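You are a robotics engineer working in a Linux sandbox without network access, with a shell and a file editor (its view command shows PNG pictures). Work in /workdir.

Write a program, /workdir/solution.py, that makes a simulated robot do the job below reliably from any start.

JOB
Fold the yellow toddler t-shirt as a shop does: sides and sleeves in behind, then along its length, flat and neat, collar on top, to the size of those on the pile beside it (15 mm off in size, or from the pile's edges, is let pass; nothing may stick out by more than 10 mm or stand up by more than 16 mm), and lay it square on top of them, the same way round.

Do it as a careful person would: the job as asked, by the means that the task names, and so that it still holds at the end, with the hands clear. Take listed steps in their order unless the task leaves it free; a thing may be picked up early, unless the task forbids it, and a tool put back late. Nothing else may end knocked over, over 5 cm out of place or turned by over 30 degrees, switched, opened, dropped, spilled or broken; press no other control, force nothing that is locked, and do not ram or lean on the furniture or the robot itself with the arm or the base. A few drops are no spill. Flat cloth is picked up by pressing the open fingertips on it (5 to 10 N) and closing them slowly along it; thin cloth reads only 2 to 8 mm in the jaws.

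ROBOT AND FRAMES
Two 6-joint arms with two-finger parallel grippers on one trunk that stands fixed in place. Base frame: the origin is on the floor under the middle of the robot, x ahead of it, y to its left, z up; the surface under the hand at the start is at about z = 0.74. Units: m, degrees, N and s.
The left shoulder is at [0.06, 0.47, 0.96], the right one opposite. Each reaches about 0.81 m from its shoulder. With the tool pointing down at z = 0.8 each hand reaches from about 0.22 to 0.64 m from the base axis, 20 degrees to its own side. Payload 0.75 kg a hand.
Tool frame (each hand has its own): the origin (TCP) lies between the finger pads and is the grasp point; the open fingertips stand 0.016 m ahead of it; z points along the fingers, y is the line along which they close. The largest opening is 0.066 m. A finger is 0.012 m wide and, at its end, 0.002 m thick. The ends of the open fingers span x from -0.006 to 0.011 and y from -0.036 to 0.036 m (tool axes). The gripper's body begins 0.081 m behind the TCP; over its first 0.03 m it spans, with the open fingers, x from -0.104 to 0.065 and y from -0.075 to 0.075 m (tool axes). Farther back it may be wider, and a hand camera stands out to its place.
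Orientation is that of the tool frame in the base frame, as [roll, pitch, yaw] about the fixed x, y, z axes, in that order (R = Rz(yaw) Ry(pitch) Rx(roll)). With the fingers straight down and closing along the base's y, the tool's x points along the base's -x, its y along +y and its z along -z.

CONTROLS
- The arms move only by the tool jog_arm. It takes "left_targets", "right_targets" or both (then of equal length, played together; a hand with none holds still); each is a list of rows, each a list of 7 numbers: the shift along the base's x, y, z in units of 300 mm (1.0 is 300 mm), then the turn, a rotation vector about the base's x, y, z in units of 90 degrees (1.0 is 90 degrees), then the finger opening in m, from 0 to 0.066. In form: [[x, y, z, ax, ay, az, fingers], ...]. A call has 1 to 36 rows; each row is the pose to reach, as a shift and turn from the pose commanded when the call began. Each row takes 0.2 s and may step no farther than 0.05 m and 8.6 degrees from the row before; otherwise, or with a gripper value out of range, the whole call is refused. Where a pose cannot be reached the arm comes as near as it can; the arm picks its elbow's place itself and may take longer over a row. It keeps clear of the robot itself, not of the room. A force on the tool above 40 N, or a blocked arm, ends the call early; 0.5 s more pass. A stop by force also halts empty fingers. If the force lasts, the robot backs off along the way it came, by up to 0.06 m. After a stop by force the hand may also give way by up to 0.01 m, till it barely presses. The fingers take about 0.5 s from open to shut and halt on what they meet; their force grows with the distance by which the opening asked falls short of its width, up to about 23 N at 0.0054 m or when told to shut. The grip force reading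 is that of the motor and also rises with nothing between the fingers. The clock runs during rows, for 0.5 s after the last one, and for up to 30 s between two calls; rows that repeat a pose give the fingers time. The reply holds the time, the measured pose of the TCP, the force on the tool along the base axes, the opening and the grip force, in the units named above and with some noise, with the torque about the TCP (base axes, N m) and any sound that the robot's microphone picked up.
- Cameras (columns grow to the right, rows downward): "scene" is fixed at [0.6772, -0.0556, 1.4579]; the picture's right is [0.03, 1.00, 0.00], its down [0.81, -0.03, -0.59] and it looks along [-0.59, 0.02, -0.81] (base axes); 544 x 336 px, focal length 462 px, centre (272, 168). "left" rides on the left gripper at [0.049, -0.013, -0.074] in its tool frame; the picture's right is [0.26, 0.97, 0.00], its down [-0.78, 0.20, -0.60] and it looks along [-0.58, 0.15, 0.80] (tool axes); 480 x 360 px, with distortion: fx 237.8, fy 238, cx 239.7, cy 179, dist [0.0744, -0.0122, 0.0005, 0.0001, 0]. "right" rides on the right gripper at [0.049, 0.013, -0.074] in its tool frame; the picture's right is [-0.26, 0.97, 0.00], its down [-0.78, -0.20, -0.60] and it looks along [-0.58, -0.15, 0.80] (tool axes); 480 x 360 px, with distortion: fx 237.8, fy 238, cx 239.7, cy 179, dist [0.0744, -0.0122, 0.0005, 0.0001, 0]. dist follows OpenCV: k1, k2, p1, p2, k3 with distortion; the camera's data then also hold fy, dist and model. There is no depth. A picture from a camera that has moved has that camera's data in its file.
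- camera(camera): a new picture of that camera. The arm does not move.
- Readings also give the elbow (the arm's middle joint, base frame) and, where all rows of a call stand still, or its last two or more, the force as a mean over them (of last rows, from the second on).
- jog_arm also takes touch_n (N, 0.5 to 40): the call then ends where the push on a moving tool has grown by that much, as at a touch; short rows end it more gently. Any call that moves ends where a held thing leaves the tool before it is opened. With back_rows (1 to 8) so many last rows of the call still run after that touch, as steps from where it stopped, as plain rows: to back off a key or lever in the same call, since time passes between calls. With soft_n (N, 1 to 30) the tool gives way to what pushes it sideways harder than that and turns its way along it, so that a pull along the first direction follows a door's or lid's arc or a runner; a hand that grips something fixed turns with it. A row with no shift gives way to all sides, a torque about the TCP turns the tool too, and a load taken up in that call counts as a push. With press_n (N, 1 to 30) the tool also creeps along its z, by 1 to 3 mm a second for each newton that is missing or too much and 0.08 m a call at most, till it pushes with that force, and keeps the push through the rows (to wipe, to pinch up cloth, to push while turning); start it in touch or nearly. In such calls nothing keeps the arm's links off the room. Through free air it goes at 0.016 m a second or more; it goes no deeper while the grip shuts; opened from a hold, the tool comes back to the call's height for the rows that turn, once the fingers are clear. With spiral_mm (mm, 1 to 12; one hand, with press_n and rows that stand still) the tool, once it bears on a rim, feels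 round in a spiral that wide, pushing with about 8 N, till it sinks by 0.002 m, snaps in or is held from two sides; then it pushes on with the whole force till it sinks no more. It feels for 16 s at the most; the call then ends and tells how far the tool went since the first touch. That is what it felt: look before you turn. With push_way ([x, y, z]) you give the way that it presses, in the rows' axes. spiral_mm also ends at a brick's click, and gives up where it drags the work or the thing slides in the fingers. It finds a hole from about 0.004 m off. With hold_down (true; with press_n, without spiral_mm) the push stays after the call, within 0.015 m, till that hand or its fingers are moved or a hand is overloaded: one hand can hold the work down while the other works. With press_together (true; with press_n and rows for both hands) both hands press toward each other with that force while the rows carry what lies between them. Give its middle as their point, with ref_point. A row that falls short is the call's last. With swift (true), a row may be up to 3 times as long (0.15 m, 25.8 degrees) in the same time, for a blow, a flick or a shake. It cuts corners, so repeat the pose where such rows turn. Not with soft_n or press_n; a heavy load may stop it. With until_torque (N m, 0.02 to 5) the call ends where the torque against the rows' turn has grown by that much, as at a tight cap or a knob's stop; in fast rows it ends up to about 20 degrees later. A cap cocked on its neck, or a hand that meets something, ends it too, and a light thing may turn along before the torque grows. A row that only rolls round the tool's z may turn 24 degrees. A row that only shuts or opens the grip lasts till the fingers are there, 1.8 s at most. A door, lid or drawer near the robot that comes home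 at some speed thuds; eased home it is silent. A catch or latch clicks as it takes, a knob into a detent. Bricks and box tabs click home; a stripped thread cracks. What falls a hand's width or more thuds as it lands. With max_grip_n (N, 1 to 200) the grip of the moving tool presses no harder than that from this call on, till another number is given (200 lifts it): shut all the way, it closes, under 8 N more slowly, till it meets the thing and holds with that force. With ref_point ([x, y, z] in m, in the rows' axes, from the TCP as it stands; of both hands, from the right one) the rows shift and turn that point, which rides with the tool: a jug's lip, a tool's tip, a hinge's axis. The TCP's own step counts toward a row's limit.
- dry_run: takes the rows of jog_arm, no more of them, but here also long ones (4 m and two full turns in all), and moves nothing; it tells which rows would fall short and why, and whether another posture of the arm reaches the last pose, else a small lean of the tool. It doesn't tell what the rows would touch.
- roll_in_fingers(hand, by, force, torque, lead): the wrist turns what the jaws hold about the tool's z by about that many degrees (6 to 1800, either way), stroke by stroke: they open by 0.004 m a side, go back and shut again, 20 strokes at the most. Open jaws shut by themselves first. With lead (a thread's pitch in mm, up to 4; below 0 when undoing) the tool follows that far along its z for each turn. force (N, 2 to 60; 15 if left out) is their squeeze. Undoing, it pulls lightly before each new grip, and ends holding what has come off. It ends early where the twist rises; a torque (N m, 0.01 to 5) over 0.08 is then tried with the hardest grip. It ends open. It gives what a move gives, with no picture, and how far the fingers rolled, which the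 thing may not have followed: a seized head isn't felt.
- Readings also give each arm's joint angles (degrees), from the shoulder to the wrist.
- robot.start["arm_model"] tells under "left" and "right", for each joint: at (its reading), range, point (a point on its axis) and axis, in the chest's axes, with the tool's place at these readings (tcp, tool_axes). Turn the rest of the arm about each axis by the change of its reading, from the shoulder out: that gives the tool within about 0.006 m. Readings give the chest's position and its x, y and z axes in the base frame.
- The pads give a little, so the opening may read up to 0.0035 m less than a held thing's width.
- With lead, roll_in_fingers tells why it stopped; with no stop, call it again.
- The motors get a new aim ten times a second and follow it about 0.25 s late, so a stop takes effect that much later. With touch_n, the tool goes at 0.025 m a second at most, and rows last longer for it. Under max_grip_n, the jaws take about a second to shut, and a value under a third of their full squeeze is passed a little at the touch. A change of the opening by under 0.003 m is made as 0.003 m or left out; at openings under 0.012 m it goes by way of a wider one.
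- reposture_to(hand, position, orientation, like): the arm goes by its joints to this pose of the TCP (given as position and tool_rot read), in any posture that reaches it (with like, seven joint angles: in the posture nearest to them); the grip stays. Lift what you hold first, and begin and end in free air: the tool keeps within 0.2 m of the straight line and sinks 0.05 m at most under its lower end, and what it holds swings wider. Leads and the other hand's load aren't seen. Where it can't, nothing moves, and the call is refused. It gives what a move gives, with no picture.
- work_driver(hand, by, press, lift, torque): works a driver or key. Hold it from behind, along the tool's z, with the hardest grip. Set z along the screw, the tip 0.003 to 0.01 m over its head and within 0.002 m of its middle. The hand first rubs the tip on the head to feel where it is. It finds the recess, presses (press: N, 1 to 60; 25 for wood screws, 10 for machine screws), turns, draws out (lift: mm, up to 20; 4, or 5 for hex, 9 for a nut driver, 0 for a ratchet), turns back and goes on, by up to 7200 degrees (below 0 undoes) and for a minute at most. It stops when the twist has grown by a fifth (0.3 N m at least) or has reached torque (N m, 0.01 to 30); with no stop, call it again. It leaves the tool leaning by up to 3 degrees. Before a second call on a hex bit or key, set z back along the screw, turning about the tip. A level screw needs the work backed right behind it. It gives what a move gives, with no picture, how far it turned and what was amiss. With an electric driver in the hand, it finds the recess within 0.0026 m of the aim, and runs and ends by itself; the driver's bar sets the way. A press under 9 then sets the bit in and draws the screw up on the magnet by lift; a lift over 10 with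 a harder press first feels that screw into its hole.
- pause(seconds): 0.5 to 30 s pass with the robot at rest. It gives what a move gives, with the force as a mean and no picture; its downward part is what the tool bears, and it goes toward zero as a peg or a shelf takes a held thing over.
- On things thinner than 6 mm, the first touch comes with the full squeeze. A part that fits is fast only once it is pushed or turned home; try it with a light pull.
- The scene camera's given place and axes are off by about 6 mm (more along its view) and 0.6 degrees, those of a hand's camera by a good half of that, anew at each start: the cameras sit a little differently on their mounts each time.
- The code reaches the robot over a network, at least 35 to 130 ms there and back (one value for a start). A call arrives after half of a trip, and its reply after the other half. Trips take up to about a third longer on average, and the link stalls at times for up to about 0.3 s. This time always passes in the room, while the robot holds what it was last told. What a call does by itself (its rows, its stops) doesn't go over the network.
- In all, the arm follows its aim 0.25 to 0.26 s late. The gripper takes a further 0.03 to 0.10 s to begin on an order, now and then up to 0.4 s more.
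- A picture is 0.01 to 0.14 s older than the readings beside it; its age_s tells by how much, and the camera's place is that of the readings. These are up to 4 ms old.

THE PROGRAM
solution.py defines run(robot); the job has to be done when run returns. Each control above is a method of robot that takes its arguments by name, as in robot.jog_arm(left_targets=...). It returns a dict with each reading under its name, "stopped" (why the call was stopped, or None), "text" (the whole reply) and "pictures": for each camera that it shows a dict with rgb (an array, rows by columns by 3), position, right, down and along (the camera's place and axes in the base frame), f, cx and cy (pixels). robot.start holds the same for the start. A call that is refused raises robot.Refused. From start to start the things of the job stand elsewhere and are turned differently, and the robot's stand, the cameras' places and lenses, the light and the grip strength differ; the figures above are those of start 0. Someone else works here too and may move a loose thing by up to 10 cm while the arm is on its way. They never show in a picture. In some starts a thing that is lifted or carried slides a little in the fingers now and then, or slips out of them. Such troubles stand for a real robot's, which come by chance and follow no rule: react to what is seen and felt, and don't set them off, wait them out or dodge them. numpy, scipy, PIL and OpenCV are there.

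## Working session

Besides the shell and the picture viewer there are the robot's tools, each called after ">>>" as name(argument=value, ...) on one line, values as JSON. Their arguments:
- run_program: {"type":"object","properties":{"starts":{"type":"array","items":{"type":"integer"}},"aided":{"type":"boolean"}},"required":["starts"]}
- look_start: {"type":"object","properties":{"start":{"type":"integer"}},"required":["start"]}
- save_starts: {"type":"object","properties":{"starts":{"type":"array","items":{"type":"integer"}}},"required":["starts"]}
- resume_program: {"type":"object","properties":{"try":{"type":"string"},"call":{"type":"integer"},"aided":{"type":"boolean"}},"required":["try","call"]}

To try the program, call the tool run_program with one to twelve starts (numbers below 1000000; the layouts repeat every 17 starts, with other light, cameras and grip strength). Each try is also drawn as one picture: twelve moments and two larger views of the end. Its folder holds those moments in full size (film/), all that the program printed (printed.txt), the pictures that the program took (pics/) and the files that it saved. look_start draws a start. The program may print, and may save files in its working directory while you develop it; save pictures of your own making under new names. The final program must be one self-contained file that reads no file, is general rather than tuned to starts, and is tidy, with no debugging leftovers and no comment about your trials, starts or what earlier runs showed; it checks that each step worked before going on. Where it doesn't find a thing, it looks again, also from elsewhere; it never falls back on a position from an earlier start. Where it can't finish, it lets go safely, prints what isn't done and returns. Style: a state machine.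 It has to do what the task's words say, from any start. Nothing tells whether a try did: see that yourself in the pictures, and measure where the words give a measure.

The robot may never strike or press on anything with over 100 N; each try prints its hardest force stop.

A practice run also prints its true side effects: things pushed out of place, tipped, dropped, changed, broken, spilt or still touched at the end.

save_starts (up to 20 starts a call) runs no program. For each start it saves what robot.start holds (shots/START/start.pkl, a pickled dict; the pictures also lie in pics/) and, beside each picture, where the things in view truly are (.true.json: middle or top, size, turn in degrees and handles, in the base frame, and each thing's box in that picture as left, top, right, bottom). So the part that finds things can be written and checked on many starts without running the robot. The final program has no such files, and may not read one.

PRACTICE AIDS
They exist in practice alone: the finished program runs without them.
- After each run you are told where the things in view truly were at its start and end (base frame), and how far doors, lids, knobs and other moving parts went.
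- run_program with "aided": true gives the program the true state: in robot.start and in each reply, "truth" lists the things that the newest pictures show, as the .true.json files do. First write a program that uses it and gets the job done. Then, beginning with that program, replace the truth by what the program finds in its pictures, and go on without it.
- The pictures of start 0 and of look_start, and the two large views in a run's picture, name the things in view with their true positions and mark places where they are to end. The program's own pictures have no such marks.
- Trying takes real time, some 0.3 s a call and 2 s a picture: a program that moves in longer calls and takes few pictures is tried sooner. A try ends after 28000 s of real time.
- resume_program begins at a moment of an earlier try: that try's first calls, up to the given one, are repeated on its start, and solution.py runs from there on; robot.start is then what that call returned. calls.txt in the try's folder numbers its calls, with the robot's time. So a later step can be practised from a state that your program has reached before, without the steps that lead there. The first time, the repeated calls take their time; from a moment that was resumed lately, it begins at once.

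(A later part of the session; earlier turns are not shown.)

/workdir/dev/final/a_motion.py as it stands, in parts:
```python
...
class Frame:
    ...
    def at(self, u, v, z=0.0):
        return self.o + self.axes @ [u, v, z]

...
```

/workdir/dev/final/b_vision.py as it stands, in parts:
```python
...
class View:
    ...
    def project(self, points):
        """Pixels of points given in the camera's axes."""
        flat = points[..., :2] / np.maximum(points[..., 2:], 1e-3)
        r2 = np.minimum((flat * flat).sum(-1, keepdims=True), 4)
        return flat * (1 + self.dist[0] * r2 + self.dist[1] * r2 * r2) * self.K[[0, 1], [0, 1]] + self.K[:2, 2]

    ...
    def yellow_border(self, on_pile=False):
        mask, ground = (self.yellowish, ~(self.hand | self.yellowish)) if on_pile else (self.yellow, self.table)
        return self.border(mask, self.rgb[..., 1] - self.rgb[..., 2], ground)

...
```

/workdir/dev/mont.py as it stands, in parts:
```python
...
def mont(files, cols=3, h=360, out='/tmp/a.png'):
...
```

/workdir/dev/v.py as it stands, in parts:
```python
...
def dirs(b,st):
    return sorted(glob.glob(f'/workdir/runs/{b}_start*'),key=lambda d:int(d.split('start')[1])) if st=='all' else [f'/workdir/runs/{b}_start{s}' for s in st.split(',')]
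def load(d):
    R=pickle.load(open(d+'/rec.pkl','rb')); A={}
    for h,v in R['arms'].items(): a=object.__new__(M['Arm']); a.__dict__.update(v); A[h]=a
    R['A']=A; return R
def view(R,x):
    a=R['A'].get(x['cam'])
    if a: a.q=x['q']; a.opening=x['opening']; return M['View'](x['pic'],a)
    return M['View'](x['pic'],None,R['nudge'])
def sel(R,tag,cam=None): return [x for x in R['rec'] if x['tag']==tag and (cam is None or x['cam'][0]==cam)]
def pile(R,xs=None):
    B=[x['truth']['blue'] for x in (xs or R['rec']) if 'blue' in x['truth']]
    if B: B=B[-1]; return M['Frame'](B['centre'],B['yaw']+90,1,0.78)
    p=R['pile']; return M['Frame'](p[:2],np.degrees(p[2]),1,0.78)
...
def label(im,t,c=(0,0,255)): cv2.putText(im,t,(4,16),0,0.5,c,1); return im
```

```bash
cd /workdir/dev/final; sed -n 420,900p c_job.py; cat d_dev.py e_variants.py
```

```text
            if found:
                self.shirt = Frame.fitted(fit)
                break
        u, v = self.shirt.facing(arm.side).local(edges).T
        out = np.flatnonzero((v > half + 0.025) & (v < CUFF + 0.03) & (u > -0.03) & (u < LENGTH))
        dev_fit(self, f"side {arm.name} folds {mm(fit[3:])} {len(good)}/{len(edges)} out {len(out)} {mm(np.sort(v)[-5:])}")  # DEV
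        if len(out) < 10:
            self.folds[arm] = tuple(fit[3:])
            if not found or np.linalg.norm(self.shirt.o - before.o) > 0.03:
                return self.locate
            return self.fold_length if all(self.folds.values()) else self.fold_hem
        hem = out[u[out] < 0.06]
        if len(hem) >= 10:
            corner = hem[np.argsort(v[hem])[-3]]
            self.stray = (max(u[corner] - 0.01, 0), v[corner]) if v[corner] < HEM_CORNER - 0.015 else None
            return self.fold_hem
        corner = out[np.argsort(v[out])[-3]]
        self.stray = (u[corner], v[corner]) if v[corner] < CUFF - 0.05 else None
        return self.fold_sleeve

    def fold_length(self):
        """Take the hem with both hands, draw the shirt back by it and lay it over the collar."""
        self.undone = STEPS[1:]
        first, hands = self.attempt("fold the shirt along its length", 4) == 1, self.hands
        edges = yellow_edges(hands.look(hands.pair(self.shirt, 0.17, 0.11, 0.21, OPEN)), STRIP)
        end = self.shirt.local(edges[edges[:, 2:] @ self.shirt.U[:2] < -0.8])[:, 0]
        guess = [*self.shirt.pose, *self.folds[self.arms[0]], *self.folds[self.arms[1]], np.median(end) if len(end) > 20 else 0.0]
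        fit, good = fit_outline(edges, strip_outline, guess, [0.03, 0.03, 0.1, 0.015, 0.015, 0.015, 0.015, 0.005], 0.024)
        if len(good) < 150:
            return self.locate
        strip, outline, grip = Frame.fitted(fit), strip_outline(*fit[3:]), fit[7] + STRIP_GATHER
        self.shirt = strip
        dev_fit(self, f"strip folds {mm(fit[3:])} {len(good)}/{len(edges)} end {mm(guess[-1])}")  # DEV
        poses = hands.pair(strip, 0, 0, 0)
        nips = {arm: Nip.plan(arm, strip.at(grip, arm.side * (edge - 0.022)), -strip.U, STRIP_GATHER + 0.014, poses[arm].rot, 6)
                for arm, edge in zip(self.arms, fit[[3, 5]])}
        nips, recognised = hands.aim(nips, STRIP, strip.place(outline), 0.016)
        nips = (recognised or not first) and hands.take_hold(nips, STRIP)
        if not nips:
            return self.locate

        left, right = (nips[arm].at for arm in self.arms)
        hem, half, back = Frame((left + right) / 2, strip.yaw), (left - right) @ strip.V / 2, 0.045
        way = [(0, 0.03), (-back / 2, 0.08), (-back, 0.125), (0.01 - back, 0.16), (0.08 - back, 0.172), (0.16 - back, 0.155)]
        carried = hands.go(*[hands.pair(hem, u, half, z) for u, z in way], step=0.028, learn=0.5)
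        if not carried or min(arm.opening for arm in self.arms) < LEAST_HELD:
            hands.go(hands.pair(hem, 0, half, min(self.arms[0].goal.tip[2] - TABLE, 0.1)), hands.pair(hem, -0.01, half, 0.025), step=0.028)
            hands.let_go(self.arms, -0.01 * hem.U, 0.024)
            return self.locate

        neck = strip.moved(NECK - 0.045 - back, 0)
        edges = near(yellow_edges([hands.see(arm) for arm in self.arms], STRIP), neck.o, 0.14)
        collar, good = fit_outline(edges, lambda: outline - [NECK, 0], neck.pose, [0.03, 0.02, 0.05], 0.04)
        self.shirt = Frame.fitted(collar).moved(-NECK, 0)
        dev_fit(self, f"collar {mm(collar[:2] - neck.o[:2])} {len(good)}/{len(edges)}")  # DEV
        self.shirt = self.shirt.moved(0, (fit[4] - fit[6]) / 2).facing(self.pile.side)
        reach = min(2 * (LENGTH - self.size[0]) - FOLD_SLACK, NECK)
        end = self.shirt.moved(reach - grip, -0.9 * SHEAR, -math.degrees(SHEAR / 0.19))
        hands.go(hands.pair(end, -0.055, half, 0.125), hands.pair(end, -0.02, half, 0.08), hands.pair(end, 0, half, 0.04),
                 step=0.022, hold=1, learn=0.8)
        hands.let_go(self.arms, 0.025 * end.U + 0.004 * UP, 0.024)
        return self.check_pack

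    def check_pack(self):
        views = [view for u in (0.29, 0.335) for view in self.hands.look(self.hands.pair(self.shirt, u, 0.10, 0.17, OPEN))]
        if not self.find_pack(views, self.shirt.moved(LENGTH - self.size[0] / 2, 0)):
            return self.seek_pack
        self.undone = STEPS[2:]
        return self.seek_pile

    # ------------------------------------------------------------ onto the pile

    def watch_post(self, arm):
        """Where the free hand has the near side of the pile in view."""
        def heading(a, b):
            return math.degrees(math.atan2(b[1] - a[1], b[0] - a[0]))

        post = Frame(arm.shoulder, np.clip(heading(arm.shoulder, self.pile.o), -62, 62)).at(0.63, 0, 0.28)
        return Pose(post, attitude(heading(post, self.pile.at(0, 0.06)), 30))

    def near_side(self, edges):
        """How far (v) from the pile's middle these edges run along its near side, or None."""
        u, v = self.pile.local(edges).T
        side = v[(edges[:, 2:] @ self.pile.V[:2] > 0.7) & (abs(u) < 0.075) & (abs(v - 0.12) < 0.08)]
        LOG(f"    SIDE {len(side)} {mm(np.quantile(side, [.1, .3, .5, .7, .9])) if len(side) else 0}")  # DEV
        return np.median(side) if len(side) > 10 else None

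    def seek_pile(self):
        """Find the pile again, and note where the free hand sees its near side while that is bare."""
        self.attempt("keep track of the pile", 4)
        self.find_pile([self.carrier])
        watcher = self.hands.other(self.carrier)
        parked = watcher.goal
        self.hands.go({watcher: self.watch_post(watcher)})
        self.brink = self.near_side(blue_edges([self.hands.see(watcher)], self.pile_top)) or self.brink
        self.hands.go({watcher: parked})
        return self.slide

    def seek_pack(self):
        """Look all over for the folded shirt. If it has fallen open, it is folded again."""
        self.attempt("find the folded shirt", 3)
        views = [view for place in WIDE_TOUR for view in self.hands.look_down(*place)]
        middle, area = largest_patch(views, "yellow", TABLE + PACK.height)
        if area and abs(self.pile.local(middle)).max() < 0.12:
            raise GiveUp("the shirt has not come down on the pile as it should")
        if area > 1.5 * self.size.prod():
            return self.locate
        if area < 0.5 * self.size.prod() or not self.find_pack(views, Frame(middle, self.pack.yaw, self.pile.side)):
            return self.seek_pack
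        self.undone = STEPS[2:]
        return self.seek_pile

    def berth(self):
        """Where the shirt is to lie: on the pile, but clear of the robot's stand if the pile is close to that."""
        ahead = self.pile.axes[0, :2]
        short = STAND + 0.008 - self.pile.rear(self.size)
        return self.pile.moved(*np.sign(ahead) * np.clip(short / abs(ahead).sum(), 0, 0.007))

    def beside_pile(self):
        """Where the pack has to lie to be turned over onto the pile; closer to it where the arm is stretched."""
        goal = self.berth().moved(LANDING[0], self.size[1] + 0.010 + SHEAR / 4)
        if np.linalg.norm((goal.at(PACK_GRIP, self.size[1] / 2) - self.carrier.shoulder)[:2]) > 0.61:
            goal = goal.moved(0, -0.006)
        return Frame([max(goal.o[0], 0.275), goal.o[1]], goal.yaw, goal.side)

    def slide(self):
        """Press two fingertips on the pack and slide it next to the pile, turned as that is."""
        first = self.attempt("slide the shirt to the pile", 8) == 1
        hands, arm, pack, goal = self.hands, self.carrier, self.pack, self.beside_pile()

        def fingers(share, z):
            return {arm: Pose(pack.o + (goal.o - pack.o) * share + z * UP, attitude(pack.yaw + (goal.yaw - pack.yaw) * share))}

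        hands.hover({arm: Pose(pack.at(0, -0.1 * first, 0.15), attitude(pack.yaw))}, fingers(0, 0.09), fingers(0, 0.055))
        hands.go(fingers(0, 0.01), step=0.02, hold=1)
        hands.go(*[fingers(share, 0.01) for share in (0.25, 0.5, 0.75, 1)], step=0.018, turn=7, hold=1)
        hands.steer(arm)
        hands.go(fingers(1, 0.01), fingers(1, 0.07), step=0.02)
        return self.check_slide

    def check_slide(self):
        goal = self.beside_pile()
        views = self.hands.look_over(self.carrier, goal, [(0.025, v) for v in (0.02, -0.06, -0.16, -0.24)], self.pile_top)
        if not self.find_pack(views[:2], goal):
            return self.seek_pack
        if self.refit_pile(views[2:], 0.004) is None:
            return self.seek_pile
        goal = self.beside_pile()
        u, v = goal.local(self.pack.o)
        off = max(abs(u) / 0.006, abs(v - 0.003) / 0.011, abs(self.pack.yaw - goal.yaw) / 3)
        dev_slid(self, u, v, self.pack.yaw - goal.yaw)  # DEV
        return self.take_pack if off < 1 + 0.5 * (self.tries["slide the shirt to the pile"] - 1) else self.slide

    def carry(self, v, z, lean=0.0):
        """The carrier with the pack's edge at v and z from the middle of the pile's top, its fingers leaning back.
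        On the way the hand turns as the pile lies, and gives up most of a lean that it needed to reach the pack."""
        pile, (nip, scoop, along) = self.berth(), self.nip
        u0, v0 = pile.local(nip.at)
        share = np.clip((v0 - v) / (v0 - 0.06), 0, 1)
        outward = math.degrees(math.asin(nip.rot[:, 2] @ self.pack.U))
        rot = tilt(nip.rot, self.pack.U, share * (np.clip(outward, -20, 20) - outward))
        rot = tilt(about(UP, share * (pile.yaw - self.pack.yaw)) @ rot, pile.V, lean + scoop)
        return {self.carrier: Pose(pile.at(u0 + share * (along - u0), v, z), rot, 0.0)}

    def take_pack(self):
        """Pinch the pack's edge that is away from the pile, lift it and see that every layer has come along."""
        tries = self.attempt("lift the folded shirt", 5)
        hands, arm, pack, edge = self.hands, self.carrier, self.pack, self.pack_size[1] / 2
        gather, least = PACK_GATHER + 0.002 * (tries - 1), PACK_HELD if tries < 4 else 0.0
        for u, scoop in ((PACK_GRIP, 8), (PACK_GRIP, 4), (PACK_GRIP - 0.012, 4), (PACK_GRIP - 0.024, 0)):
            nip = Nip.plan(arm, pack.at(u, edge - gather), pack.V, gather + 0.018, attitude(pack.yaw), scoop)
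            if hands.can_reach(arm, [nip.pose(1, PACK.hover), nip.pose(1, 0, 2), nip.pose(0, 0, 2)]):
                break
        hands.aim({arm: nip}, PACK)
        view = hands.see(arm)
        inside, outside = (view.yellow_share(pack, (0.02, 0.06), (edge + sign * 0.009, edge + sign * 0.017)) for sign in (-1, 1))
        LOG(f"    HOVER inside {inside:.2f} outside {outside:.2f}")  # DEV
        if inside - outside < 0.3 and tries < 3:
            return self.check_slide
        if not hands.pinch({arm: nip}, PACK) or arm.thickness < least:
            hands.unpinch({arm: nip}, PACK)
            return self.check_slide

        self.nip = nip, scoop, u + LANDING[0]
        v, table = self.berth().local(nip.at)[1], TABLE - self.pile_top
        lifted = hands.go(self.carry(v - 0.005, table + 0.035, -scoop), self.carry(v - 0.03, table + 0.07),
                          self.carry(v - 0.08, table + 0.11), step=0.018, turn=7, learn=0.5)
        unhidden = pack.local(hands.scene.c)[1] > 0
        left = hands.see().yellow_share(pack, (-0.05, 0.05), (edge - 0.03, edge - 0.014)) if unhidden else 0.0
        LOG(f"    LIFTED {arm.opening} {arm.thickness:.4f} left {left:.2f} u {mm(u)} scoop {scoop}")  # DEV
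        if lifted and arm.opening > LEAST_HELD and arm.thickness > 0.9 * least and left < 0.2 + 0.15 * tries:
            return self.turn_over
        hands.go(self.carry(v - 0.03, table + 0.07), self.carry(v, table + 0.03, -scoop), step=0.018, turn=7)
        hands.let_go([arm], 0.03 * pack.V, 0.024)
        return self.check_slide

    def turn_over(self):
        """Carry the edge across the pile, so that the pack rolls over onto it and comes down a little short."""
        hands, arm = self.hands, self.carrier
        end = -self.pack.local(self.nip[0].at)[1] - LANDING[1]
        for lean in LANDING_LEAN * np.array([1, 0.7, 0.4, 0]):
            way = [(0.10, 0.10, 0), (0.055, 0.125, 0), (0.0, 0.11, lean / 3),
                   (end + RESERVE + 0.014, 0.07, 0.7 * lean), (end + RESERVE, 0.03, lean)]
            away = [(end - 0.07, 0.03, lean), (end - 0.07, 0.09, lean)]
            if hands.can_reach(arm, [self.carry(*place)[arm] for place in way + away]):
                break
        for part, hold in ((way[:2], 0), (way[2:], 1)):
            hands.go(*[self.carry(*place) for place in part], step=0.018, turn=7, hold=hold, learn=0.6)
            if arm.opening < LEAST_HELD:
                return self.release
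        self.landing = end - 0.007 * (1 - lean / LANDING_LEAN), lean
        return self.draw_flush

    def draw_flush(self):
        """Draw the pack taut and on, with the free hand watching, till its trailing edge is over the pile's."""
        hands, arm, watcher = self.hands, self.carrier, self.hands.other(self.carrier)
        (planned, lean), parked = self.landing, watcher.goal
        end, over = planned + 0.012, 0.0
        hands.go({watcher: self.watch_post(watcher)})
        for _ in range(6):
            end -= min(0.8 * over, 0.012)
            hands.go(self.carry(end, 0.03, lean), step=0.008, rows=2, hold=1)
            hands.steer(arm)
            view = hands.see(watcher)
            edge = self.near_side(view.edges(view.yellow_border(True), self.pile_top + 0.009, 0.009))
            over = edge - self.brink - FLUSH if edge else end - planned
            dev_result(self, f"held lean {lean} end {mm(end)} o {arm.opening} {arm.thickness:.4f} edge {mm(edge or 0)} brink {mm(self.brink)} over {mm(over)}")  # DEV
            if over < 0.003 or arm.opening < LEAST_HELD or end < planned - 0.025:
                break
        hands.go({watcher: parked})
        hands.go(self.carry(end - 0.002, 0.02, lean), rows=2, hold=1)
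        return self.release

    def release(self):
        self.hands.let_go([self.carrier], -0.05 * self.pile.V + 0.008 * UP, 0.02, lead=0.08)
        return self.inspect

    # ------------------------------------------------------------ neatening

    def follow_pile(self, views):
        """Place the pile by what shows of it under the shirt, whose own fold bears a blue print."""
        edges = near(blue_edges(views, self.pile_top), self.pile.o, 0.18)
        edges = edges[(edges[:, 2:] @ self.pile.U[:2] > -0.3) & (self.pile.local(edges)[:, 0] > -0.07)]
        fit, good = fit_outline(edges, lambda: pile_outline(*(self.size - ROUNDING)), self.pile.pose, [0.003, 0.004, 0.015])
        LOG(f"    FOLLOW {mm(self.pile.local(fit[:2]))} {math.degrees(fit[2]) - self.pile.yaw:.1f} {len(good)}/{len(edges)}")  # DEV
        if len(good) > max(18, 0.7 * len(edges)):
            self.pile = Frame.fitted(fit, self.pile.side, self.pile_top)

    def inspect(self):
        """Measure the shirt on the pile, and choose what to put right."""
        spots = [(0.025, -0.09), (-0.01, -0.04), (0.05, -0.01), (-0.01, 0.03), (0.04, 0.06)]
        views = self.hands.look_over(self.carrier, self.pile, spots, self.pile_top)
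        self.follow_pile(views)
        pile, half = self.pile, self.size / 2
        clarity, neck_u, neck_v = find_collar(views, pile, 0.013)
        sides, fold = extents(views, pile, half)
        collar, middles = neck_u + LENGTH - NECK - 0.003, (sides[0] - sides[1]) / 2
        size = np.array([collar + fold.mean(), sides.sum(0).mean()])
        if clarity < 0.011 or abs(neck_v - middles[1]) > 0.035 or abs(size - self.size).max() > 0.04:
            dev_result(self, f"nocollar {clarity:.3f} {mm([neck_u, neck_v])} {mm(size)}")  # DEV
            return self.seek_pack
        turn = ((middles[1] - middles[0]) / 0.1 + (fold[0] - fold[1]) / 0.14) / 2
        self.pack = pile.moved((collar - fold.mean()) / 2, middles.mean(), math.degrees(turn))
        self.lag = neck_v - middles[1] - 0.002

        u, v, heights = relief(views, pile)
        inside = (u > 0.012 - fold.min()) & (u < neck_u - 0.015) & (v < sides[0].min() - 0.01) & (-v < sides[1].min() - 0.01)
        bumps = np.where(inside, ndi.grey_opening(np.nan_to_num(heights), 11) - SHIRT_THICKNESS, 0)

        beyond = np.r_[sides.ravel() - half[1], fold - half[0], collar - half[0]]
        faults = {"the shirt's size is off": abs(size - self.size).max() > EDGE_LIMIT,
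                  "the shirt is not square on the pile": beyond.min() < -EDGE_LIMIT,
                  "the shirt sticks out over the pile": beyond.max() > STICK_OUT_LIMIT,
                  "the shirt is not flat": bumps.max() > STAND_UP_LIMIT}
        self.undone = [fault for fault, found in faults.items() if found]
        dev_result(self, f"seen neck {mm([neck_u, neck_v])} {clarity:.3f} sides {mm(sides)} fold {mm(fold)} shift {mm(pile.local(self.pack.o))} turn {math.degrees(turn):.1f} bump {mm(bumps.max())} lag {mm(self.lag)} rear {mm(self.pack.rear(size))} {self.undone}")  # DEV

        middle = np.clip(middles.mean(), -0.01, 0.01)
        self.pats = [(u, middle + v) for u, v in PAT_SPOTS]
        if not self.tries["pat"]:
            self.pats[:0] = [(PAT_INSET - np.interp(v, [-0.07, 0.07], fold[::-1]), middle + v) for v in (0.062, 0.021, -0.021, -0.062)]
            return self.pat
        if self.lag > LAG + 0.003 * self.tries["smooth"] and self.tries["smooth"] < 2:
            return self.smooth_top
        off = abs(self.berth().local(self.pack.o)).max() + 0.05 * abs(turn) - 0.002 * self.tries["square"]
        if (off > SQUARE or self.pack.rear(size) < STAND + 0.009) and self.tries["square"] < 3:
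            return self.square
        if self.rumpled:
            return self.pat
        self.pats = []
        while bumps.max() > 0.012 and len(self.pats) < 3 and self.tries["pat"] < 4:
            k = np.unravel_index(bumps.argmax(), bumps.shape)
            self.pats.append((u[k], v[k]))
            bumps[np.hypot(u - u[k], v - v[k]) < 0.035] = 0
        return self.pat if self.pats else None

    def pat(self):
        """Press the chosen spots down lightly, keeping off the pile's rounded edges, which would shoot it aside."""
        pile, inner = self.pile, self.size / 2 - [0.029, 0.026]

        def fingers(u, v, z, push):
            tip = pile.at(*np.clip([u, v], -inner, inner), z)
            rot = tilt(attitude(pile.yaw - 90 * pile.side), -pile.U, np.clip(260 * (0.31 - tip[0]), 0, 30))
            return {self.carrier: Pose(tip, rot, 0.0, push)}

        LOG(f"    PATS {mm(self.pats)}")  # DEV
        self.tries["pat"] += 1
        self.rumpled = False
        self.hands.hover(fingers(*self.pats[0], 0.065, 0))
        stroke = [(0.05, 0), (0.04, 0), (PAT_DEPTH, 2), (PAT_DEPTH, 2), (0.045, 0)]
        self.hands.go(*[fingers(*spot, *step) for spot in self.pats for step in stroke], step=0.047)
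        return self.inspect

    def smooth_top(self):
        """Stroke the upper layers, which slid as the pack was turned over, back over the lower ones."""
        self.tries["smooth"] += 1
        stroke = min(1.3 * self.lag, 0.017) + 0.003
        start = Frame(self.pile.at(0.02, stroke / 2), self.pile.yaw - 90 * self.pile.side, z=self.pile_top + 0.009)
        self.hands.drag(self.carrier, start, start.moved(stroke, 0), LIGHT, PILE_FRICTION * LIGHT * start.U)
        return self.inspect

    def square(self):
        """Press on the shirt's middle so firmly that all layers go along, and draw it square on the pile."""
        self.tries["square"] += 1
        self.rumpled = True
        pack, pile, berth = self.pack, self.pile, self.berth()
        u, v = berth.local(pack.o)
        heading = -pile.side * ((45 - pile.side * pile.yaw - math.degrees(math.atan2(v, u))) % 180 - 45)
        start = Frame(pile.at(np.clip(u - 0.012, -0.03, 0.01), np.clip(v, -0.02, 0.02)), heading, z=self.pile_top + 0.009)
        tips = np.array([start.at(0, sign * OPEN / 2) for sign in (1, -1)])
        moves = np.array([berth.at(*pack.local(tip), 0.009) - tip for tip in tips])
        ways = moves / np.maximum(np.linalg.norm(moves, axis=1), 0.003)[:, None]
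        left, right = tips + np.clip(moves, -0.03, 0.03) + CREEP * ways
        end = Frame((left + right) / 2, start.yaw - math.degrees(math.asin(unit(left - right) @ start.U)), z=start.o[2])
        self.hands.drag(self.carrier, start, end, FIRM, PILE_FRICTION * FIRM * ways.mean(0))
        return self.inspect


def run(robot):
    Job(robot).run()


# ================================================================ development only
import os, re, sys, pickle
DEV = dict(n=0, rec=[], seen={})
def LOG(x):
    with open("log.txt", "a") as f: f.write(x + "\n")
def mm(x): return np.round(1000 * np.asarray(x, float)).astype(int).tolist()
def dev_tag():
    f, names = sys._getframe(2), []
    while f:
        if isinstance(f.f_locals.get("self"), (Job, Rig)) and f.f_code.co_name not in ("run", "play", "go", "see", "look", "look_down", "look_over", "take_hold", "take_side") and "<" not in f.f_code.co_name: names.append(f.f_code.co_name)
        f = f.f_back
    return ".".join(names[::-1])
def dev_jog(rig, paths, L):
    DEV["n"] += 1; tag = dev_tag()
    LOG(f"[{DEV['n']} {tag}] t={L['clock']} " + " | ".join(l[:200] for l in L["text"].split("\n") if "row" in l or "sound" in l or "heard" in l))
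    for a in paths:
        e = a.error(); h = a.name
        LOG(f"    {h[0]} tip={np.round(a.where()[0],4).tolist()} err={np.round(-1000*e[:3],1).tolist()} rerr={np.round(-np.degrees(e[3:]),1).tolist()} F={L[h+'_ft_force']} o={a.opening} g={L[h+'_finger_force']} q={np.degrees(a.q).round().astype(int).tolist()}")
def dev_dry(r): DEV["n"] += 1; LOG("    DRY " + r["text"][:200])
def dev_pic(arm, name, r):
    DEV["n"] += 1; t = r.get("truth") or []; t = t["things"] if isinstance(t, dict) else t
    for x in t: DEV["seen"][x["name"].split()[1] if "folded" in x["name"] else x["name"].split()[0]] = x
    DEV["rec"].append(dict(pic=r["pictures"][name], n=DEV["n"], cam=name, tag=dev_tag(), q=arm.q if arm else None, opening=arm.opening if arm else None, truth=dict(DEV["seen"])))
def dev_loc(T, F):
    loc = lambda q: mm((np.array(q) - F.o) @ F.axes)
    return f"top {mm(T['top_z'] - F.o[2])} c {loc(T['centre'])} box {[loc(q) for q in T['corners']]} neck {loc(T['neck'])} own {[loc(q) for q in T['own_corners']]}"
def dev_fit(job, text):
    T = DEV["seen"].get("yellow"); F = job.shirt
    LOG(f"    FIT {text} at {F.o[:2].round(3)} {F.yaw:.1f} " + (dev_loc(T, F) if T else ""))
def dev_true_pile():
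    B = DEV["seen"].get("blue"); return B and Frame(B["centre"], B["yaw"] + 90, 1, 0.78)
def dev_pile(job, tag, fit, good):
    T = dev_true_pile()
    LOG(f"    PILE {tag} size {mm(fit[3:])} {len(good)} " + (f"err {mm(T.local(job.pile.o))} {job.pile.yaw - T.yaw:.1f} true {T.o[:2]} {T.yaw}" if T else ""))
def dev_pack(job, guess, fit, good, edges):
    T = DEV["seen"].get("yellow")
    LOG(f"    PACK {mm(guess.local(job.pack.o))} {job.pack.yaw - guess.yaw:.1f} size {mm(fit[3:])} {len(good)}/{len(edges)} " + (dev_loc(T, job.pack) if T else ""))
def dev_slid(job, u, v, turn):
    T, P = DEV["seen"].get("yellow"), dev_true_pile()
    LOG(f"    SLID {mm([u, v])} {turn:.1f} " + (dev_loc(T, Frame(P.at(0, 0.19), P.yaw)) if T and P else ""))
def dev_result(job, text):
    T, P = DEV["seen"].get("yellow"), dev_true_pile()
    LOG(f"    RESULT {text}" + (f"\n    TRUE {dev_loc(T, P)} pile {P.o[:2]} {P.yaw} mine {mm(P.local(job.pile.o))}" if T and P else ""))
def dev_resume(robot, n):
    import glob
    class Proxy:
        start = pickle.load(open(f"/workdir/shots/{n}/start.pkl", "rb"))
        def __getattr__(self, k): return getattr(robot, k)
    job = Exp(Proxy()); src = sorted(d for d in glob.glob(f"/workdir/runs/*_start{n}") if os.path.exists(d + "/rec.pkl"))[0]
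    R = pickle.load(open(src + "/rec.pkl", "rb")); t = open(src + "/log.txt").read()
    for a in job.arms:
        a.offsets, a.mount = R["arms"][a.name]["offsets"], R["arms"][a.name]["mount"]; a.take(robot.start); a.resync(OPEN)
    job.hands.scene.nudge = R["nudge"]
    job.pile = Frame.fitted(R["pile"], 1, 0.78); job.size = np.array(eval(re.search(r"PILE near size (\[.*?\])", t)[1])) / 1000 + ROUNDING
    job.pack = job.beside_pile(); job.tries["slide the shirt to the pile"] = 3; DEV["state"] = "check_slide"; job.pat = lambda: None
    return job
def run(robot):
    m = re.search(r"start(\d+)", os.getcwd()); n = int(m.group(1)) if m else 0
    variant = VARIANTS[(n // 17) % len(VARIANTS)]; globals().update(variant); LOG(str(variant))
    job = Exp(robot) if 'arm_model' in robot.start and robot.start['clock'] < 1 else dev_resume(robot, n)
    try: job.run()
    finally:
        LOG(f"UNDONE {job.undone}")
        pickle.dump(dict(rec=DEV["rec"], arms={a.name: dict(a.__dict__, goal=None) for a in job.arms}, nudge=job.hands.scene.nudge, pile=job.pile and job.pile.pose), open("rec.pkl", "wb"))


Exp = Job
VARIANTS = [dict()]
```

```bash
cd /workdir/dev; cat watch.py; cat masks.py; cat flush.py; cat show.py; ls /workdir/runs | grep ^024
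```

```text
from v import *
out={}
for d in sum((dirs(b,'all') for b in sys.argv[1:]),[]):
    R=load(d); t=open(d+'/log.txt').read(); i=t.index('== turn_over')
    T=pile(R,[x for x in R['rec'] if x['tag']=='check_slide']); m=re.findall(r'PILE near size (\[.*?\]) \d+ err (\[.*?\]) (\S+)',t[:i])[-1]
    P=T.moved(*(np.array(eval(m[1]))/1000),float(m[2])); brink=int(re.search(r'brink (\d+)',t)[1])
    for x in sel(R,'draw_flush','l'):
        Y=x['truth']['yellow']; box=np.sort(T.local(np.array(Y['corners']))[:,1])*1000; row=[T.local(np.array(Y['centre']))[1]*1000,box[-2:].mean(),box[-1]]
        for dim in (.45,.3,.2,.12):
            M['DIM']=dim; w=view(R,x); e=w.edges(w.yellow_border(True),.789,.009); u,v=P.local(e).T
            s=v[(e[:,2:]@P.V[:2]>.7)&(abs(u)<.075)&(abs(v-.12)<.08)]*1000
            row+=[np.median(s)-brink if len(s)>5 else np.nan,np.quantile(s,.8)-brink if len(s)>5 else np.nan]
        out[d[-4:],x['n']]=row; print(d[-4:],np.round(row))
A=np.array(list(out.values())); A=A[np.isfinite(A).all(1)]
for k in range(3):
    for j in range(3,A.shape[1]):
        b=np.polyfit(A[:,j],A[:,k],1); print(k,j,b.round(2),(A[:,k]-np.polyval(b,A[:,j])).std().round(1),end=' | ')
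    print()
from v import *
ims=[]
def crop(R,x,F,s=3,half=(130,190)):
    w=view(R,x); px=w.project((F.at(0,0.03,0.01)-w.c)@w.rot).astype(int)
    im=np.clip(w.rgb*215,0,255).astype(np.uint8)[...,::-1].copy()
    big=cv2.resize(im,None,fx=s,fy=s,interpolation=cv2.INTER_CUBIC)
    for c in cv2.findContours(w.yellow.astype(np.uint8),1,1)[0]:
        for p in c[::2,0]: cv2.circle(big,(int(p[0]*s+s//2),int(p[1]*s+s//2)),1,(255,0,0),-1)
    big=np.pad(big,((600,600),(600,600),(0,0)))
    return big[int(px[1]*s)+600-half[0]:int(px[1]*s)+600+half[0],int(px[0]*s)+600-half[1]:int(px[0]*s)+600+half[1]][::-1,::-1].copy()
for d in dirs(sys.argv[1],'all'):
    R=load(d); ims.append(label(crop(R,sel(R,'draw_flush','l')[0],pile(R,[x for x in R['rec'] if x['tag']=='check_slide'])),d[-4:]))
R=load(dirs('024','2490')[0]); xs=sel(R,'inspect')
for k in (0,2,4,14): ims.append(crop(R,xs[k],pile(R),1))
mont(ims,4,260)
import glob,re,sys,numpy as np
for b in sys.argv[1:]:
  for d in sorted(glob.glob(f'/workdir/runs/{b}_*')):
    t=open(d+'/log.txt').read(); n=int(d.split('start')[1])
    H=re.findall(r'SIDE (\d+) (\[.*?\]|0)\n +RESULT held lean (\S+) end (\S+) o (\S+) \S+ edge (\S+) brink (\S+) over (\S+)\n +TRUE top (\d+) c (\[.*?\]) box (\[\[.*?\]\]).*mine (\[.*?\])',t)
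    print('#',n,'L',n%17,'lean',H[0][2][:4],'o',H[0][4],'brink',H[0][6],'mine',H[0][11],re.findall(r'SIDE (.*)',t)[0])
    for h in H: box=np.array(eval(h[10])); print('     end',h[3],'edge',h[5],h[1],h[0],'over',h[7],'| c',eval(h[9])[1],'left',np.sort(box[:,1])[-2:])
    L=re.findall(r'RESULT seen neck (\[.*?\]) \S+ sides (\[\[.*?\]\]) fold (\[.*?\]) shift (\[.*?\]) turn (\S+) bump (\d+)(?: lag (\S+))?.*\n +TRUE top (\d+) c (\[.*?\]) box (\[\[.*?\]\]) neck (\[.*?\])',t)
    st=''.join({'pat':'p','square':'Q','smooth_top':'s'}.get(s,'') for s in re.findall(r'== (\w+)',t[t.index('== turn_over'):]))
    for x in L[:2]+L[-1:]:
        box=np.array(eval(x[9])); print(f"   sh {x[3]:9} t {x[4]:>5} lag {x[6]:>3} {x[1]} | c {eval(x[8])[:2]} u {box[:,0].min()} {box[:,0].max()} v {box[:,1].max()} {box[:,1].min()} nk {eval(x[10])[:2]} top {x[7]}", st if x is L[-1] else '')
"""show.py BATCH STARTS cols height tag:cam[:k] ..."""
from v import *
b,st,cols,h=sys.argv[1:5]; ims=[]
for d in dirs(b,st):
    R=load(d)
    if len(sys.argv)==5: print(d,[(x['tag'],x['cam'][0]) for x in R['rec']]); continue
    for spec in sys.argv[5:]:
        t,c,*k=spec.split(':')
        try: i=sel(R,t,c)[int(k[0]) if k else 0]['pic']['rgb'][...,::-1]
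        except IndexError: i=np.zeros((360,480,3),np.uint8)
        ims.append(label(cv2.resize(i[::-1,::-1] if c!='s' else i,(480,360)).copy(),d.split('start')[1]+' '+spec))
if ims: mont(ims,int(cols),int(h))
024_start2454
024_start2473
024_start2490
024_start2508
024_start2527
024_start2547
024_start2566
024_start2570
024_start2588
024_start2608
024_start2633
024_start2637
```

```bash
cd /workdir/dev; cat v.py; cat > masks2.py <<'E'
from v import *
ims=[]
def crop(R,x,F,s=3,half=(150,210)):
    w=view(R,x); px=w.project((F.at(0,0.03,0.01)-w.c)@w.rot).astype(int)
    im=np.clip(w.rgb*215,0,255).astype(np.uint8)[...,::-1].copy()
    big=cv2.resize(im,None,fx=s,fy=s,interpolation=cv2.INTER_CUBIC)
    for msk,col in ((w.hand,(0,0,255)),):
      for c in cv2.findContours(msk.astype(np.uint8),1,1)[0]:
        for p in c[::2,0]: cv2.circle(big,(int(p[0]*s+s//2),int(p[1]*s+s//2)),1,col,-1)
    b=w.yellow_border(True)[0]
    for p in w.project(b): cv2.circle(big,(int(p[0]*s+s//2),int(p[1]*s+s//2)),1,(255,0,0),-1)
    big=np.pad(big,((600,600),(600,600),(0,0)))
    return big[int(px[1]*s)+600-half[0]:int(px[1]*s)+600+half[0],int(px[0]*s)+600-half[1]:int(px[0]*s)+600+half[1]][::-1,::-1].copy()
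for d in dirs(sys.argv[1],'all'):
    R=load(d); ims.append(label(crop(R,sel(R,'draw_flush','l')[0],pile(R,[x for x in R['rec'] if x['tag']=='check_slide'])),d[-4:]))
mont(ims,4,300)
E
python3 masks2.py 024
```

```text
"""shared loader for the new rec format"""
import sys, glob, cv2, pickle, numpy as np, os, re
sys.path.insert(0,'/workdir/dev'); from mont import mont
M={}
exec(''.join(open('/workdir/dev/final/'+f).read() for f in ('a_motion.py','b_vision.py','c_job.py')),M); M['LOG']=lambda x:None
def dirs(b,st):
    return sorted(glob.glob(f'/workdir/runs/{b}_start*'),key=lambda d:int(d.split('start')[1])) if st=='all' else [f'/workdir/runs/{b}_start{s}' for s in st.split(',')]
def load(d):
    R=pickle.load(open(d+'/rec.pkl','rb')); A={}
    for h,v in R['arms'].items(): a=object.__new__(M['Arm']); a.__dict__.update(v); A[h]=a
    R['A']=A; return R
def view(R,x):
    a=R['A'].get(x['cam'])
    if a: a.q=x['q']; a.opening=x['opening']; return M['View'](x['pic'],a)
    return M['View'](x['pic'],None,R['nudge'])
def sel(R,tag,cam=None): return [x for x in R['rec'] if x['tag']==tag and (cam is None or x['cam'][0]==cam)]
def pile(R,xs=None):
    B=[x['truth']['blue'] for x in (xs or R['rec']) if 'blue' in x['truth']]
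    if B: B=B[-1]; return M['Frame'](B['centre'],B['yaw']+90,1,0.78)
    p=R['pile']; return M['Frame'](p[:2],np.degrees(p[2]),1,0.78)
def ortho(V,F,u0,u1,v0,v1,z,ppm):
    us=np.arange(u1,u0,-1/ppm); vs=np.arange(v1,v0,-1/ppm)
    G=M['level_grid'](us,vs,z).astype(float)@F.axes.T+F.o
    out=np.zeros(G.shape,np.float32); best=np.zeros(G.shape[:2])
    for v in V:
        ok=v.sample(cv2.erode((~v.hand).astype(np.uint8),np.ones((5,5))),G)>0.99
        d=G-v.c; w=ok*(d@v.rot[:,2]>0)*(-d[...,2])/np.linalg.norm(d,axis=-1)**2.5
        im=v.sample(v.rgb,G); m=w>best; out[m]=im[m]; best[m]=w[m]
    return np.ascontiguousarray(np.clip(out*215,0,255).astype(np.uint8)[...,::-1])
def label(im,t,c=(0,0,255)): cv2.putText(im,t,(4,16),0,0.5,c,1); return im
```

View /tmp/a.png

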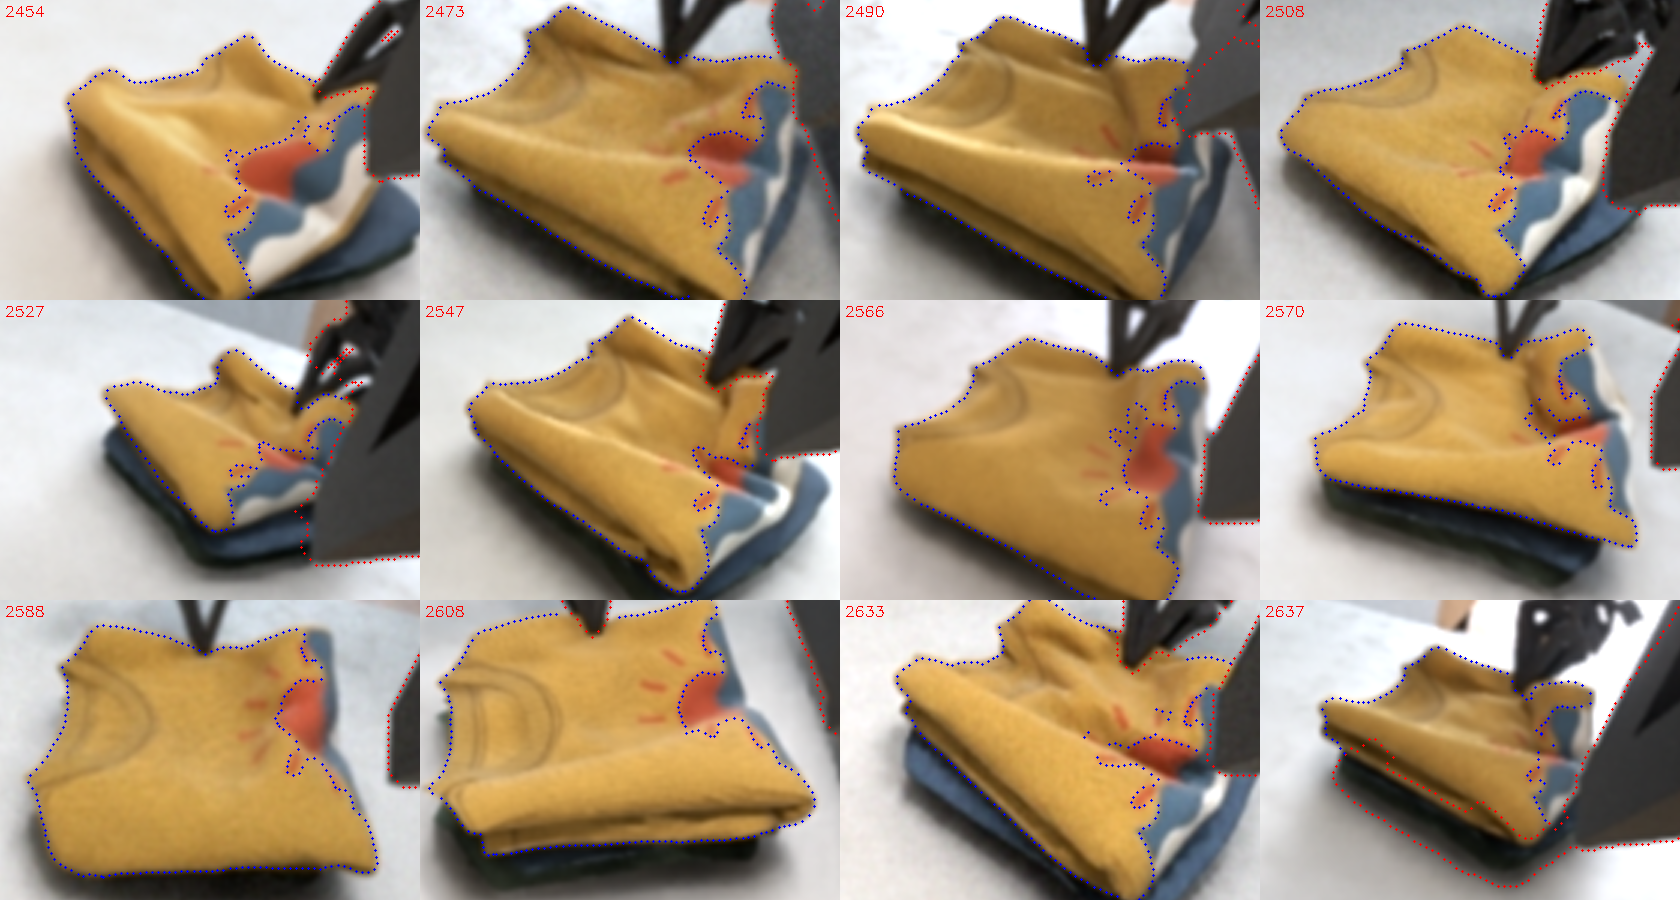

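```bash
cd /workdir/dev; cat pats.py; grep -n -A3 "pat" /workdir/runs/024_start2637/log.txt | grep -v "^--" | cut -c1-220 | head -70
```

```text
import glob,re,sys,numpy as np
rows=[];S=[]
for b in sys.argv[1:]:
  for d in sorted(glob.glob(f'/workdir/runs/{b}_*')):
    t=open(d+'/log.txt').read(); dep=re.search(r"PAT_DEPTH': (\S+?)[,}]",t); dep=float(dep[1])*1000 if dep else 6
    n=int(d.split('start')[1])
    for m in re.finditer(r'== fold_sleeve\n.*\n +(\w) tip=(\[.*?\]).*F=(\[.*?\]).*\n +NEAR \w+ (\[.*?\])',t):
        S.append((m[1],*eval(m[4])))
        if m[1]=='r' and n%17 in (3,6,14,15): print('   sleeve',n,n%17,m[2],m[3],m[4])
    if '== pat\n' not in t: continue
    i=t.index('== pat\n'); j=t.index('TRUE',i); seg=t[i:t.index('\n',j)]
    if '== inspect' not in seg: continue
    e=[eval(x) for x in re.findall(r' err=(\[.*?\])',seg[:seg.index('== inspect')])]
    T0=re.findall(r'TRUE top (\d+) c (\[.*?\]).*pile \[(.*?)\]',t[:i])[-1]; T1=re.findall(r'TRUE top (\d+) c (\[.*?\]).*pile \[(.*?)\]',seg)[0]
    mv=1000*(np.array(T1[2].split(),float)-np.array(T0[2].split(),float))
    rows.append((dep+np.mean([x[2] for x in e[1:]]),d[-4:],n%17,dep,[[round(y) for y in x] for x in e],T0[0],T1[0],np.subtract(eval(T1[1]),eval(T0[1]))[:2],mv.round()))
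for h in 'lr': A=np.array([s[1:] for s in S if s[0]==h]); print(h,A.mean(0).round(),A.std(0).round(),A.min(0),A.max(0))
for r in sorted(rows,key=lambda r:r[0]): print(round(r[0],1),*r[1:])
256:== pat
257-    PATS [[-77, 59], [-75, 18], [-73, -24], [-71, -65], [-35, -58], [-35, 52], [10, 57], [55, 57], [55, -61], [10, -61]]
258:[139 pat.hover] t=192.4 
259-    r tip=[0.3634, -0.4204, 0.8482] err=[4.5, 1.2, 3.2] rerr=[-0.0, -0.0, -0.0] F=[0.7, 0.3, 0.7] o=0.0 g=16.8 q=[10, 4, 127, -2, 51, 119]
260:[140 pat] t=198.4 
261-    r tip=[0.3729, -0.4751, 0.8248] err=[-4.9, -0.7, -3.6] rerr=[-0.2, -0.2, 0.5] F=[-3.2, 0.4, 0.9] o=0.0 g=16.9 q=[-1, 8, 127, -2, 47, 108]
262:[141 pat] t=204.5 
263-    r tip=[0.3899, -0.5613, 0.8198] err=[-5.4, 0.0, -5.2] rerr=[-0.1, 0.1, -0.1] F=[-0.2, -0.4, -2.0] o=0.0 g=16.5 q=[-15, 13, 121, -2, 48, 94]
264-== inspect
265-[142 inspect] t=206.0 
```

```bash
cd /workdir/dev; python3 flush.py 024 | cut -c1-200
```

```text
# 2454 L 6 lean 45.0 o 0.0061 brink 78 mine [-1, 2] 27 [76, 77, 78, 82, 85]
     end -52 edge 102 [94, 98, 102, 106, 110] 28 over 11 | c 16 left [82 99]
     end -62 edge 95 [84, 91, 95, 101, 107] 28 over 4 | c 7 left [73 91]
     end -65 edge 92 [80, 87, 92, 99, 103] 27 over 1 | c 4 left [70 88]
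   sh [-6, 4]   t   3.5 lag   6 [[87, 98], [90, 81]] | c [-20, 1] u -112 76 v 88 -83 nk [79, 11] top 54 
   sh [-8, 5]   t   3.8 lag   3 [[88, 101], [87, 81]] | c [-22, 1] u -113 66 v 99 -86 nk [78, 10] top 30 
   sh [-2, 5]   t   3.1 lag   0 [[88, 100], [86, 83]] | c [-16, 0] u -104 71 v 94 -86 nk [86, 7] top 29 pQp
# 2473 L 8 lean 31.4 o 0.0043 brink 84 mine [-3, 2] 38 [80, 83, 84, 87, 89]
     end -55 edge 108 [94, 102, 108, 111, 113] 43 over 11 | c 22 left [ 94 108]
     end -64 edge 98 [90, 94, 98, 100, 102] 41 over 1 | c 12 left [ 83 101]
   sh [8, 9]    t   4.6 lag   3 [[92, 97], [81, 74]] | c [-5, 9] u -96 87 v 96 -74 nk [94, 14] top 46 
   sh [3, 12]   t   4.4 lag   1 [[96, 100], [76, 72]] | c [-8, 11] u -99 81 v 98 -73 nk [90, 14] top 30 
   sh [3, 9]    t   3.2 lag  -3 [[94, 98], [78, 77]] | c [-8, 8] u -96 82 v 97 -79 nk [92, 7] top 29 pQp
# 2490 L 8 lean 31.4 o 0.0066 brink 83 mine [-3, 0] 30 [80, 82, 83, 85, 87]
     end -56 edge 88 [86, 87, 88, 90, 95] 40 over -8 | c 23 left [ 96 108]
   sh [10, 10]  t  -3.2 lag  20 [[100, 73], [66, 67]] | c [-5, 19] u -92 89 v 104 -64 nk [93, 21] top 47 
   sh [7, 12]   t  -0.3 lag  13 [[98, 80], [65, 66]] | c [-6, 18] u -94 84 v 104 -66 nk [92, 18] top 32 
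   sh [7, 7]    t   1.0 lag  -6 [[91, 93], [75, 82]] | c [-4, 6] u -92 89 v 94 -83 nk [93, 0] top 31 pssQp
# 2508 L 9 lean 45.0 o 0.007 brink 83 mine [7, 3] 28 [79, 81, 83, 85, 87]
     end -54 edge 119 [104, 106, 119, 121, 126] 32 over 23 | c 25 left [ 92 117]
     end -66 edge 102 [88, 96, 102, 105, 110] 32 over 7 | c 13 left [ 85 109]
     end -71 edge 95 [85, 91, 95, 99, 104] 33 over 0 | c 8 left [ 80 103]
   sh [1, 4]    t   4.8 lag   8 [[88, 105], [92, 87]] | c [-10, 4] u -98 83 v 102 -83 nk [90, 16] top 50 
   sh [0, 3]    t   4.5 lag   7 [[88, 102], [91, 88]] | c [-13, 3] u -102 80 v 108 -85 nk [87, 14] top 29 
   sh [0, -2]   t   3.6 lag   4 [[84, 95], [94, 93]] | c [-13, -2] u -101 80 v 98 -89 nk [86, 5] top 28 ps
# 2527 L 11 lean 45.0 o 0.0073 brink 86 mine [1, -4] 20 [83, 85, 86, 89, 92]
     end -52 edge 83 [79, 81, 83, 84, 86] 18 over -16 | c 4 left [77 80]
   sh [6, -3]   t  -1.8 lag   1 [[86, 82], [88, 91]] | c [-8, -1] u -89 90 v 80 -85 nk [89, -10] top 48 
   sh [1, -4]   t  -2.6 lag  -4 [[84, 83], [89, 93]] | c [-12, -3] u -97 82 v 78 -89 nk [85, -11] top 29 p
   sh [1, -4]   t  -2.6 lag  -4 [[84, 83], [89, 93]] | c [-12, -3] u -97 82 v 78 -89 nk [85, -11] top 29 p
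# 2547 L 14 lean 45.0 o 0.0068 brink 84 mine [2, -2] 30 [81, 82, 84, 88, 90]
     end -52 edge 99 [90, 94, 99, 102, 103] 31 over 2 | c 13 left [ 84 100]
   sh [-1, 7]   t  -0.0 lag  10 [[93, 96], [83, 80]] | c [-13, 9] u -96 76 v 98 -79 nk [86, 14] top 50 
   sh [-4, 7]   t   0.1 lag   4 [[94, 97], [82, 80]] | c [-17, 8] u -102 78 v 93 -79 nk [81, 10] top 29 
   sh [-2, 4]   t   1.0 lag   2 [[92, 96], [86, 84]] | c [-14, 4] u -100 78 v 93 -80 nk [85, 8] top 30 psQp
# 2566 L 16 lean 45.0 o 0.0063 brink 75 mine [-5, 11] 31 [72, 73, 75, 80, 83]
     end -56 edge 119 [112, 116, 119, 122, 126] 36 over 32 | c 30 left [114 119]
     end -68 edge 104 [84, 91, 104, 106, 109] 37 over 16 | c 20 left [107 113]
     end -80 edge 84 [73, 82, 84, 87, 90] 34 over -3 | c 12 left [ 95 106]
   sh [-4, -3]  t   6.3 lag  10 [[89, 100], [103, 97]] | c [-17, 10] u -108 73 v 104 -78 nk [82, 18] top 45 
   sh [-16, 8]  t   4.7 lag  10 [[100, 110], [92, 86]] | c [-30, 11] u -120 61 v 114 -73 nk [69, 22] top 32 
   sh [1, 0]    t   0.3 lag   2 [[98, 98], [95, 101]] | c [-12, 3] u -99 80 v 97 -93 nk [86, 2] top 30 psQppQp
# 2570 L 3 lean 45.0 o 0.0053 brink 81 mine [-1, -3] 36 [78, 80, 81, 86, 88]
     end -50 edge 81 [69, 74, 81, 89, 97] 43 over -14 | c 8 left [68 98]
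   sh [-2, 9]   t   7.8 lag  15 [[86, 99], [78, 73]] | c [-15, 6] u -108 80 v 98 -69 nk [82, 22] top 80 
   sh [-6, 6]   t   5.8 lag  16 [[82, 98], [82, 76]] | c [-18, 2] u -112 81 v 100 -86 nk [81, 25] top 33 
   sh [1, 2]    t  -0.2 lag   7 [[83, 89], [80, 82]] | c [-13, 0] u -97 85 v 84 -78 nk [89, 7] top 30 pssQp
# 2588 L 4 lean 45.0 o 0.0042 brink 87 mine [8, 3] 42 [82, 84, 87, 90, 92]
     end -49 edge 121 [103, 112, 121, 129, 134] 48 over 21 | c 25 left [101 115]
     end -61 edge 103 [86, 94, 103, 111, 118] 44 over 3 | c 13 left [ 87 105]
   sh [-1, 12]  t   2.9 lag  -1 [[95, 108], [77, 76]] | c [-11, 12] u -98 79 v 107 -69 nk [85, 13] top 55 
   sh [-4, 13]  t   4.4 lag  -1 [[95, 109], [77, 76]] | c [-18, 10] u -106 72 v 105 -72 nk [78, 12] top 31 
   sh [-1, 4]   t   2.7 lag -10 [[87, 99], [82, 89]] | c [-15, 3] u -103 74 v 99 -87 nk [83, -5] top 29 pQQp
# 2608 L 7 lean 45.0 o 0.0042 brink 83 mine [0, -3] 44 [78, 80, 83, 86, 88]
     end -52 edge 95 [94, 94, 95, 97, 98] 47 over -1 | c 14 left [91 95]
   sh [7, 10]   t  -1.8 lag   7 [[93, 93], [69, 77]] | c [-6, 12] u -92 90 v 94 -73 nk [95, 13] top 47 
   sh [1, 9]    t  -0.9 lag   3 [[93, 94], [71, 79]] | c [-10, 11] u -97 80 v 94 -75 nk [90, 10] top 31 
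   sh [-1, 0]   t  -1.0 lag  -1 [[84, 86], [81, 90]] | c [-12, 2] u -97 79 v 86 -89 nk [87, -3] top 29 pQp
# 2633 L 15 lean 45.0 o 0.0064 brink 83 mine [-1, -2] 34 [79, 80, 83, 86, 88]
     end -51 edge 85 [76, 80, 85, 88, 89] 33 over -12 | c 6 left [68 81]
   sh [9, -6]   t  -5.1 lag   8 [[82, 73], [84, 95]] | c [-8, 1] u -87 96 v 80 -96 nk [89, -6] top 51 
   sh [4, -7]   t  -4.6 lag  -2 [[81, 73], [86, 96]] | c [-11, -3] u -101 82 v 84 -92 nk [88, -9] top 28 
   sh [-2, -3]  t  -1.9 lag   0 [[83, 80], [85, 90]] | c [-16, 1] u -102 80 v 84 -85 nk [81, -2] top 28 pQp
# 2637 L 2 lean 45.0 o 0.0068 brink 81 mine [6, 4] 27 [77, 79, 81, 85, 89]
     end -54 edge 0 [64, 65, 65, 67, 78] 10 over 12 | c 14 left [ 84 100]
     end -63 edge 0 [52, 53, 53, 53, 62] 10 over 2 | c 4 left [73 91]
   sh [3, -3]   t   3.3 lag  11 [[83, 90], [95, 88]] | c [-9, 0] u -99 81 v 87 -85 nk [89, 8] top 52 
   sh [-9, 0]   t   1.8 lag   4 [[81, 93], [87, 85]] | c [-77, -6] u -155 18 v 83 -93 nk [12, -2] top 33 
   sh [-9, 0]   t   1.7 lag   2 [[81, 92], [88, 86]] | c [-78, -7] u -156 18 v 83 -94 nk [12, -5] top 32 psQ
```

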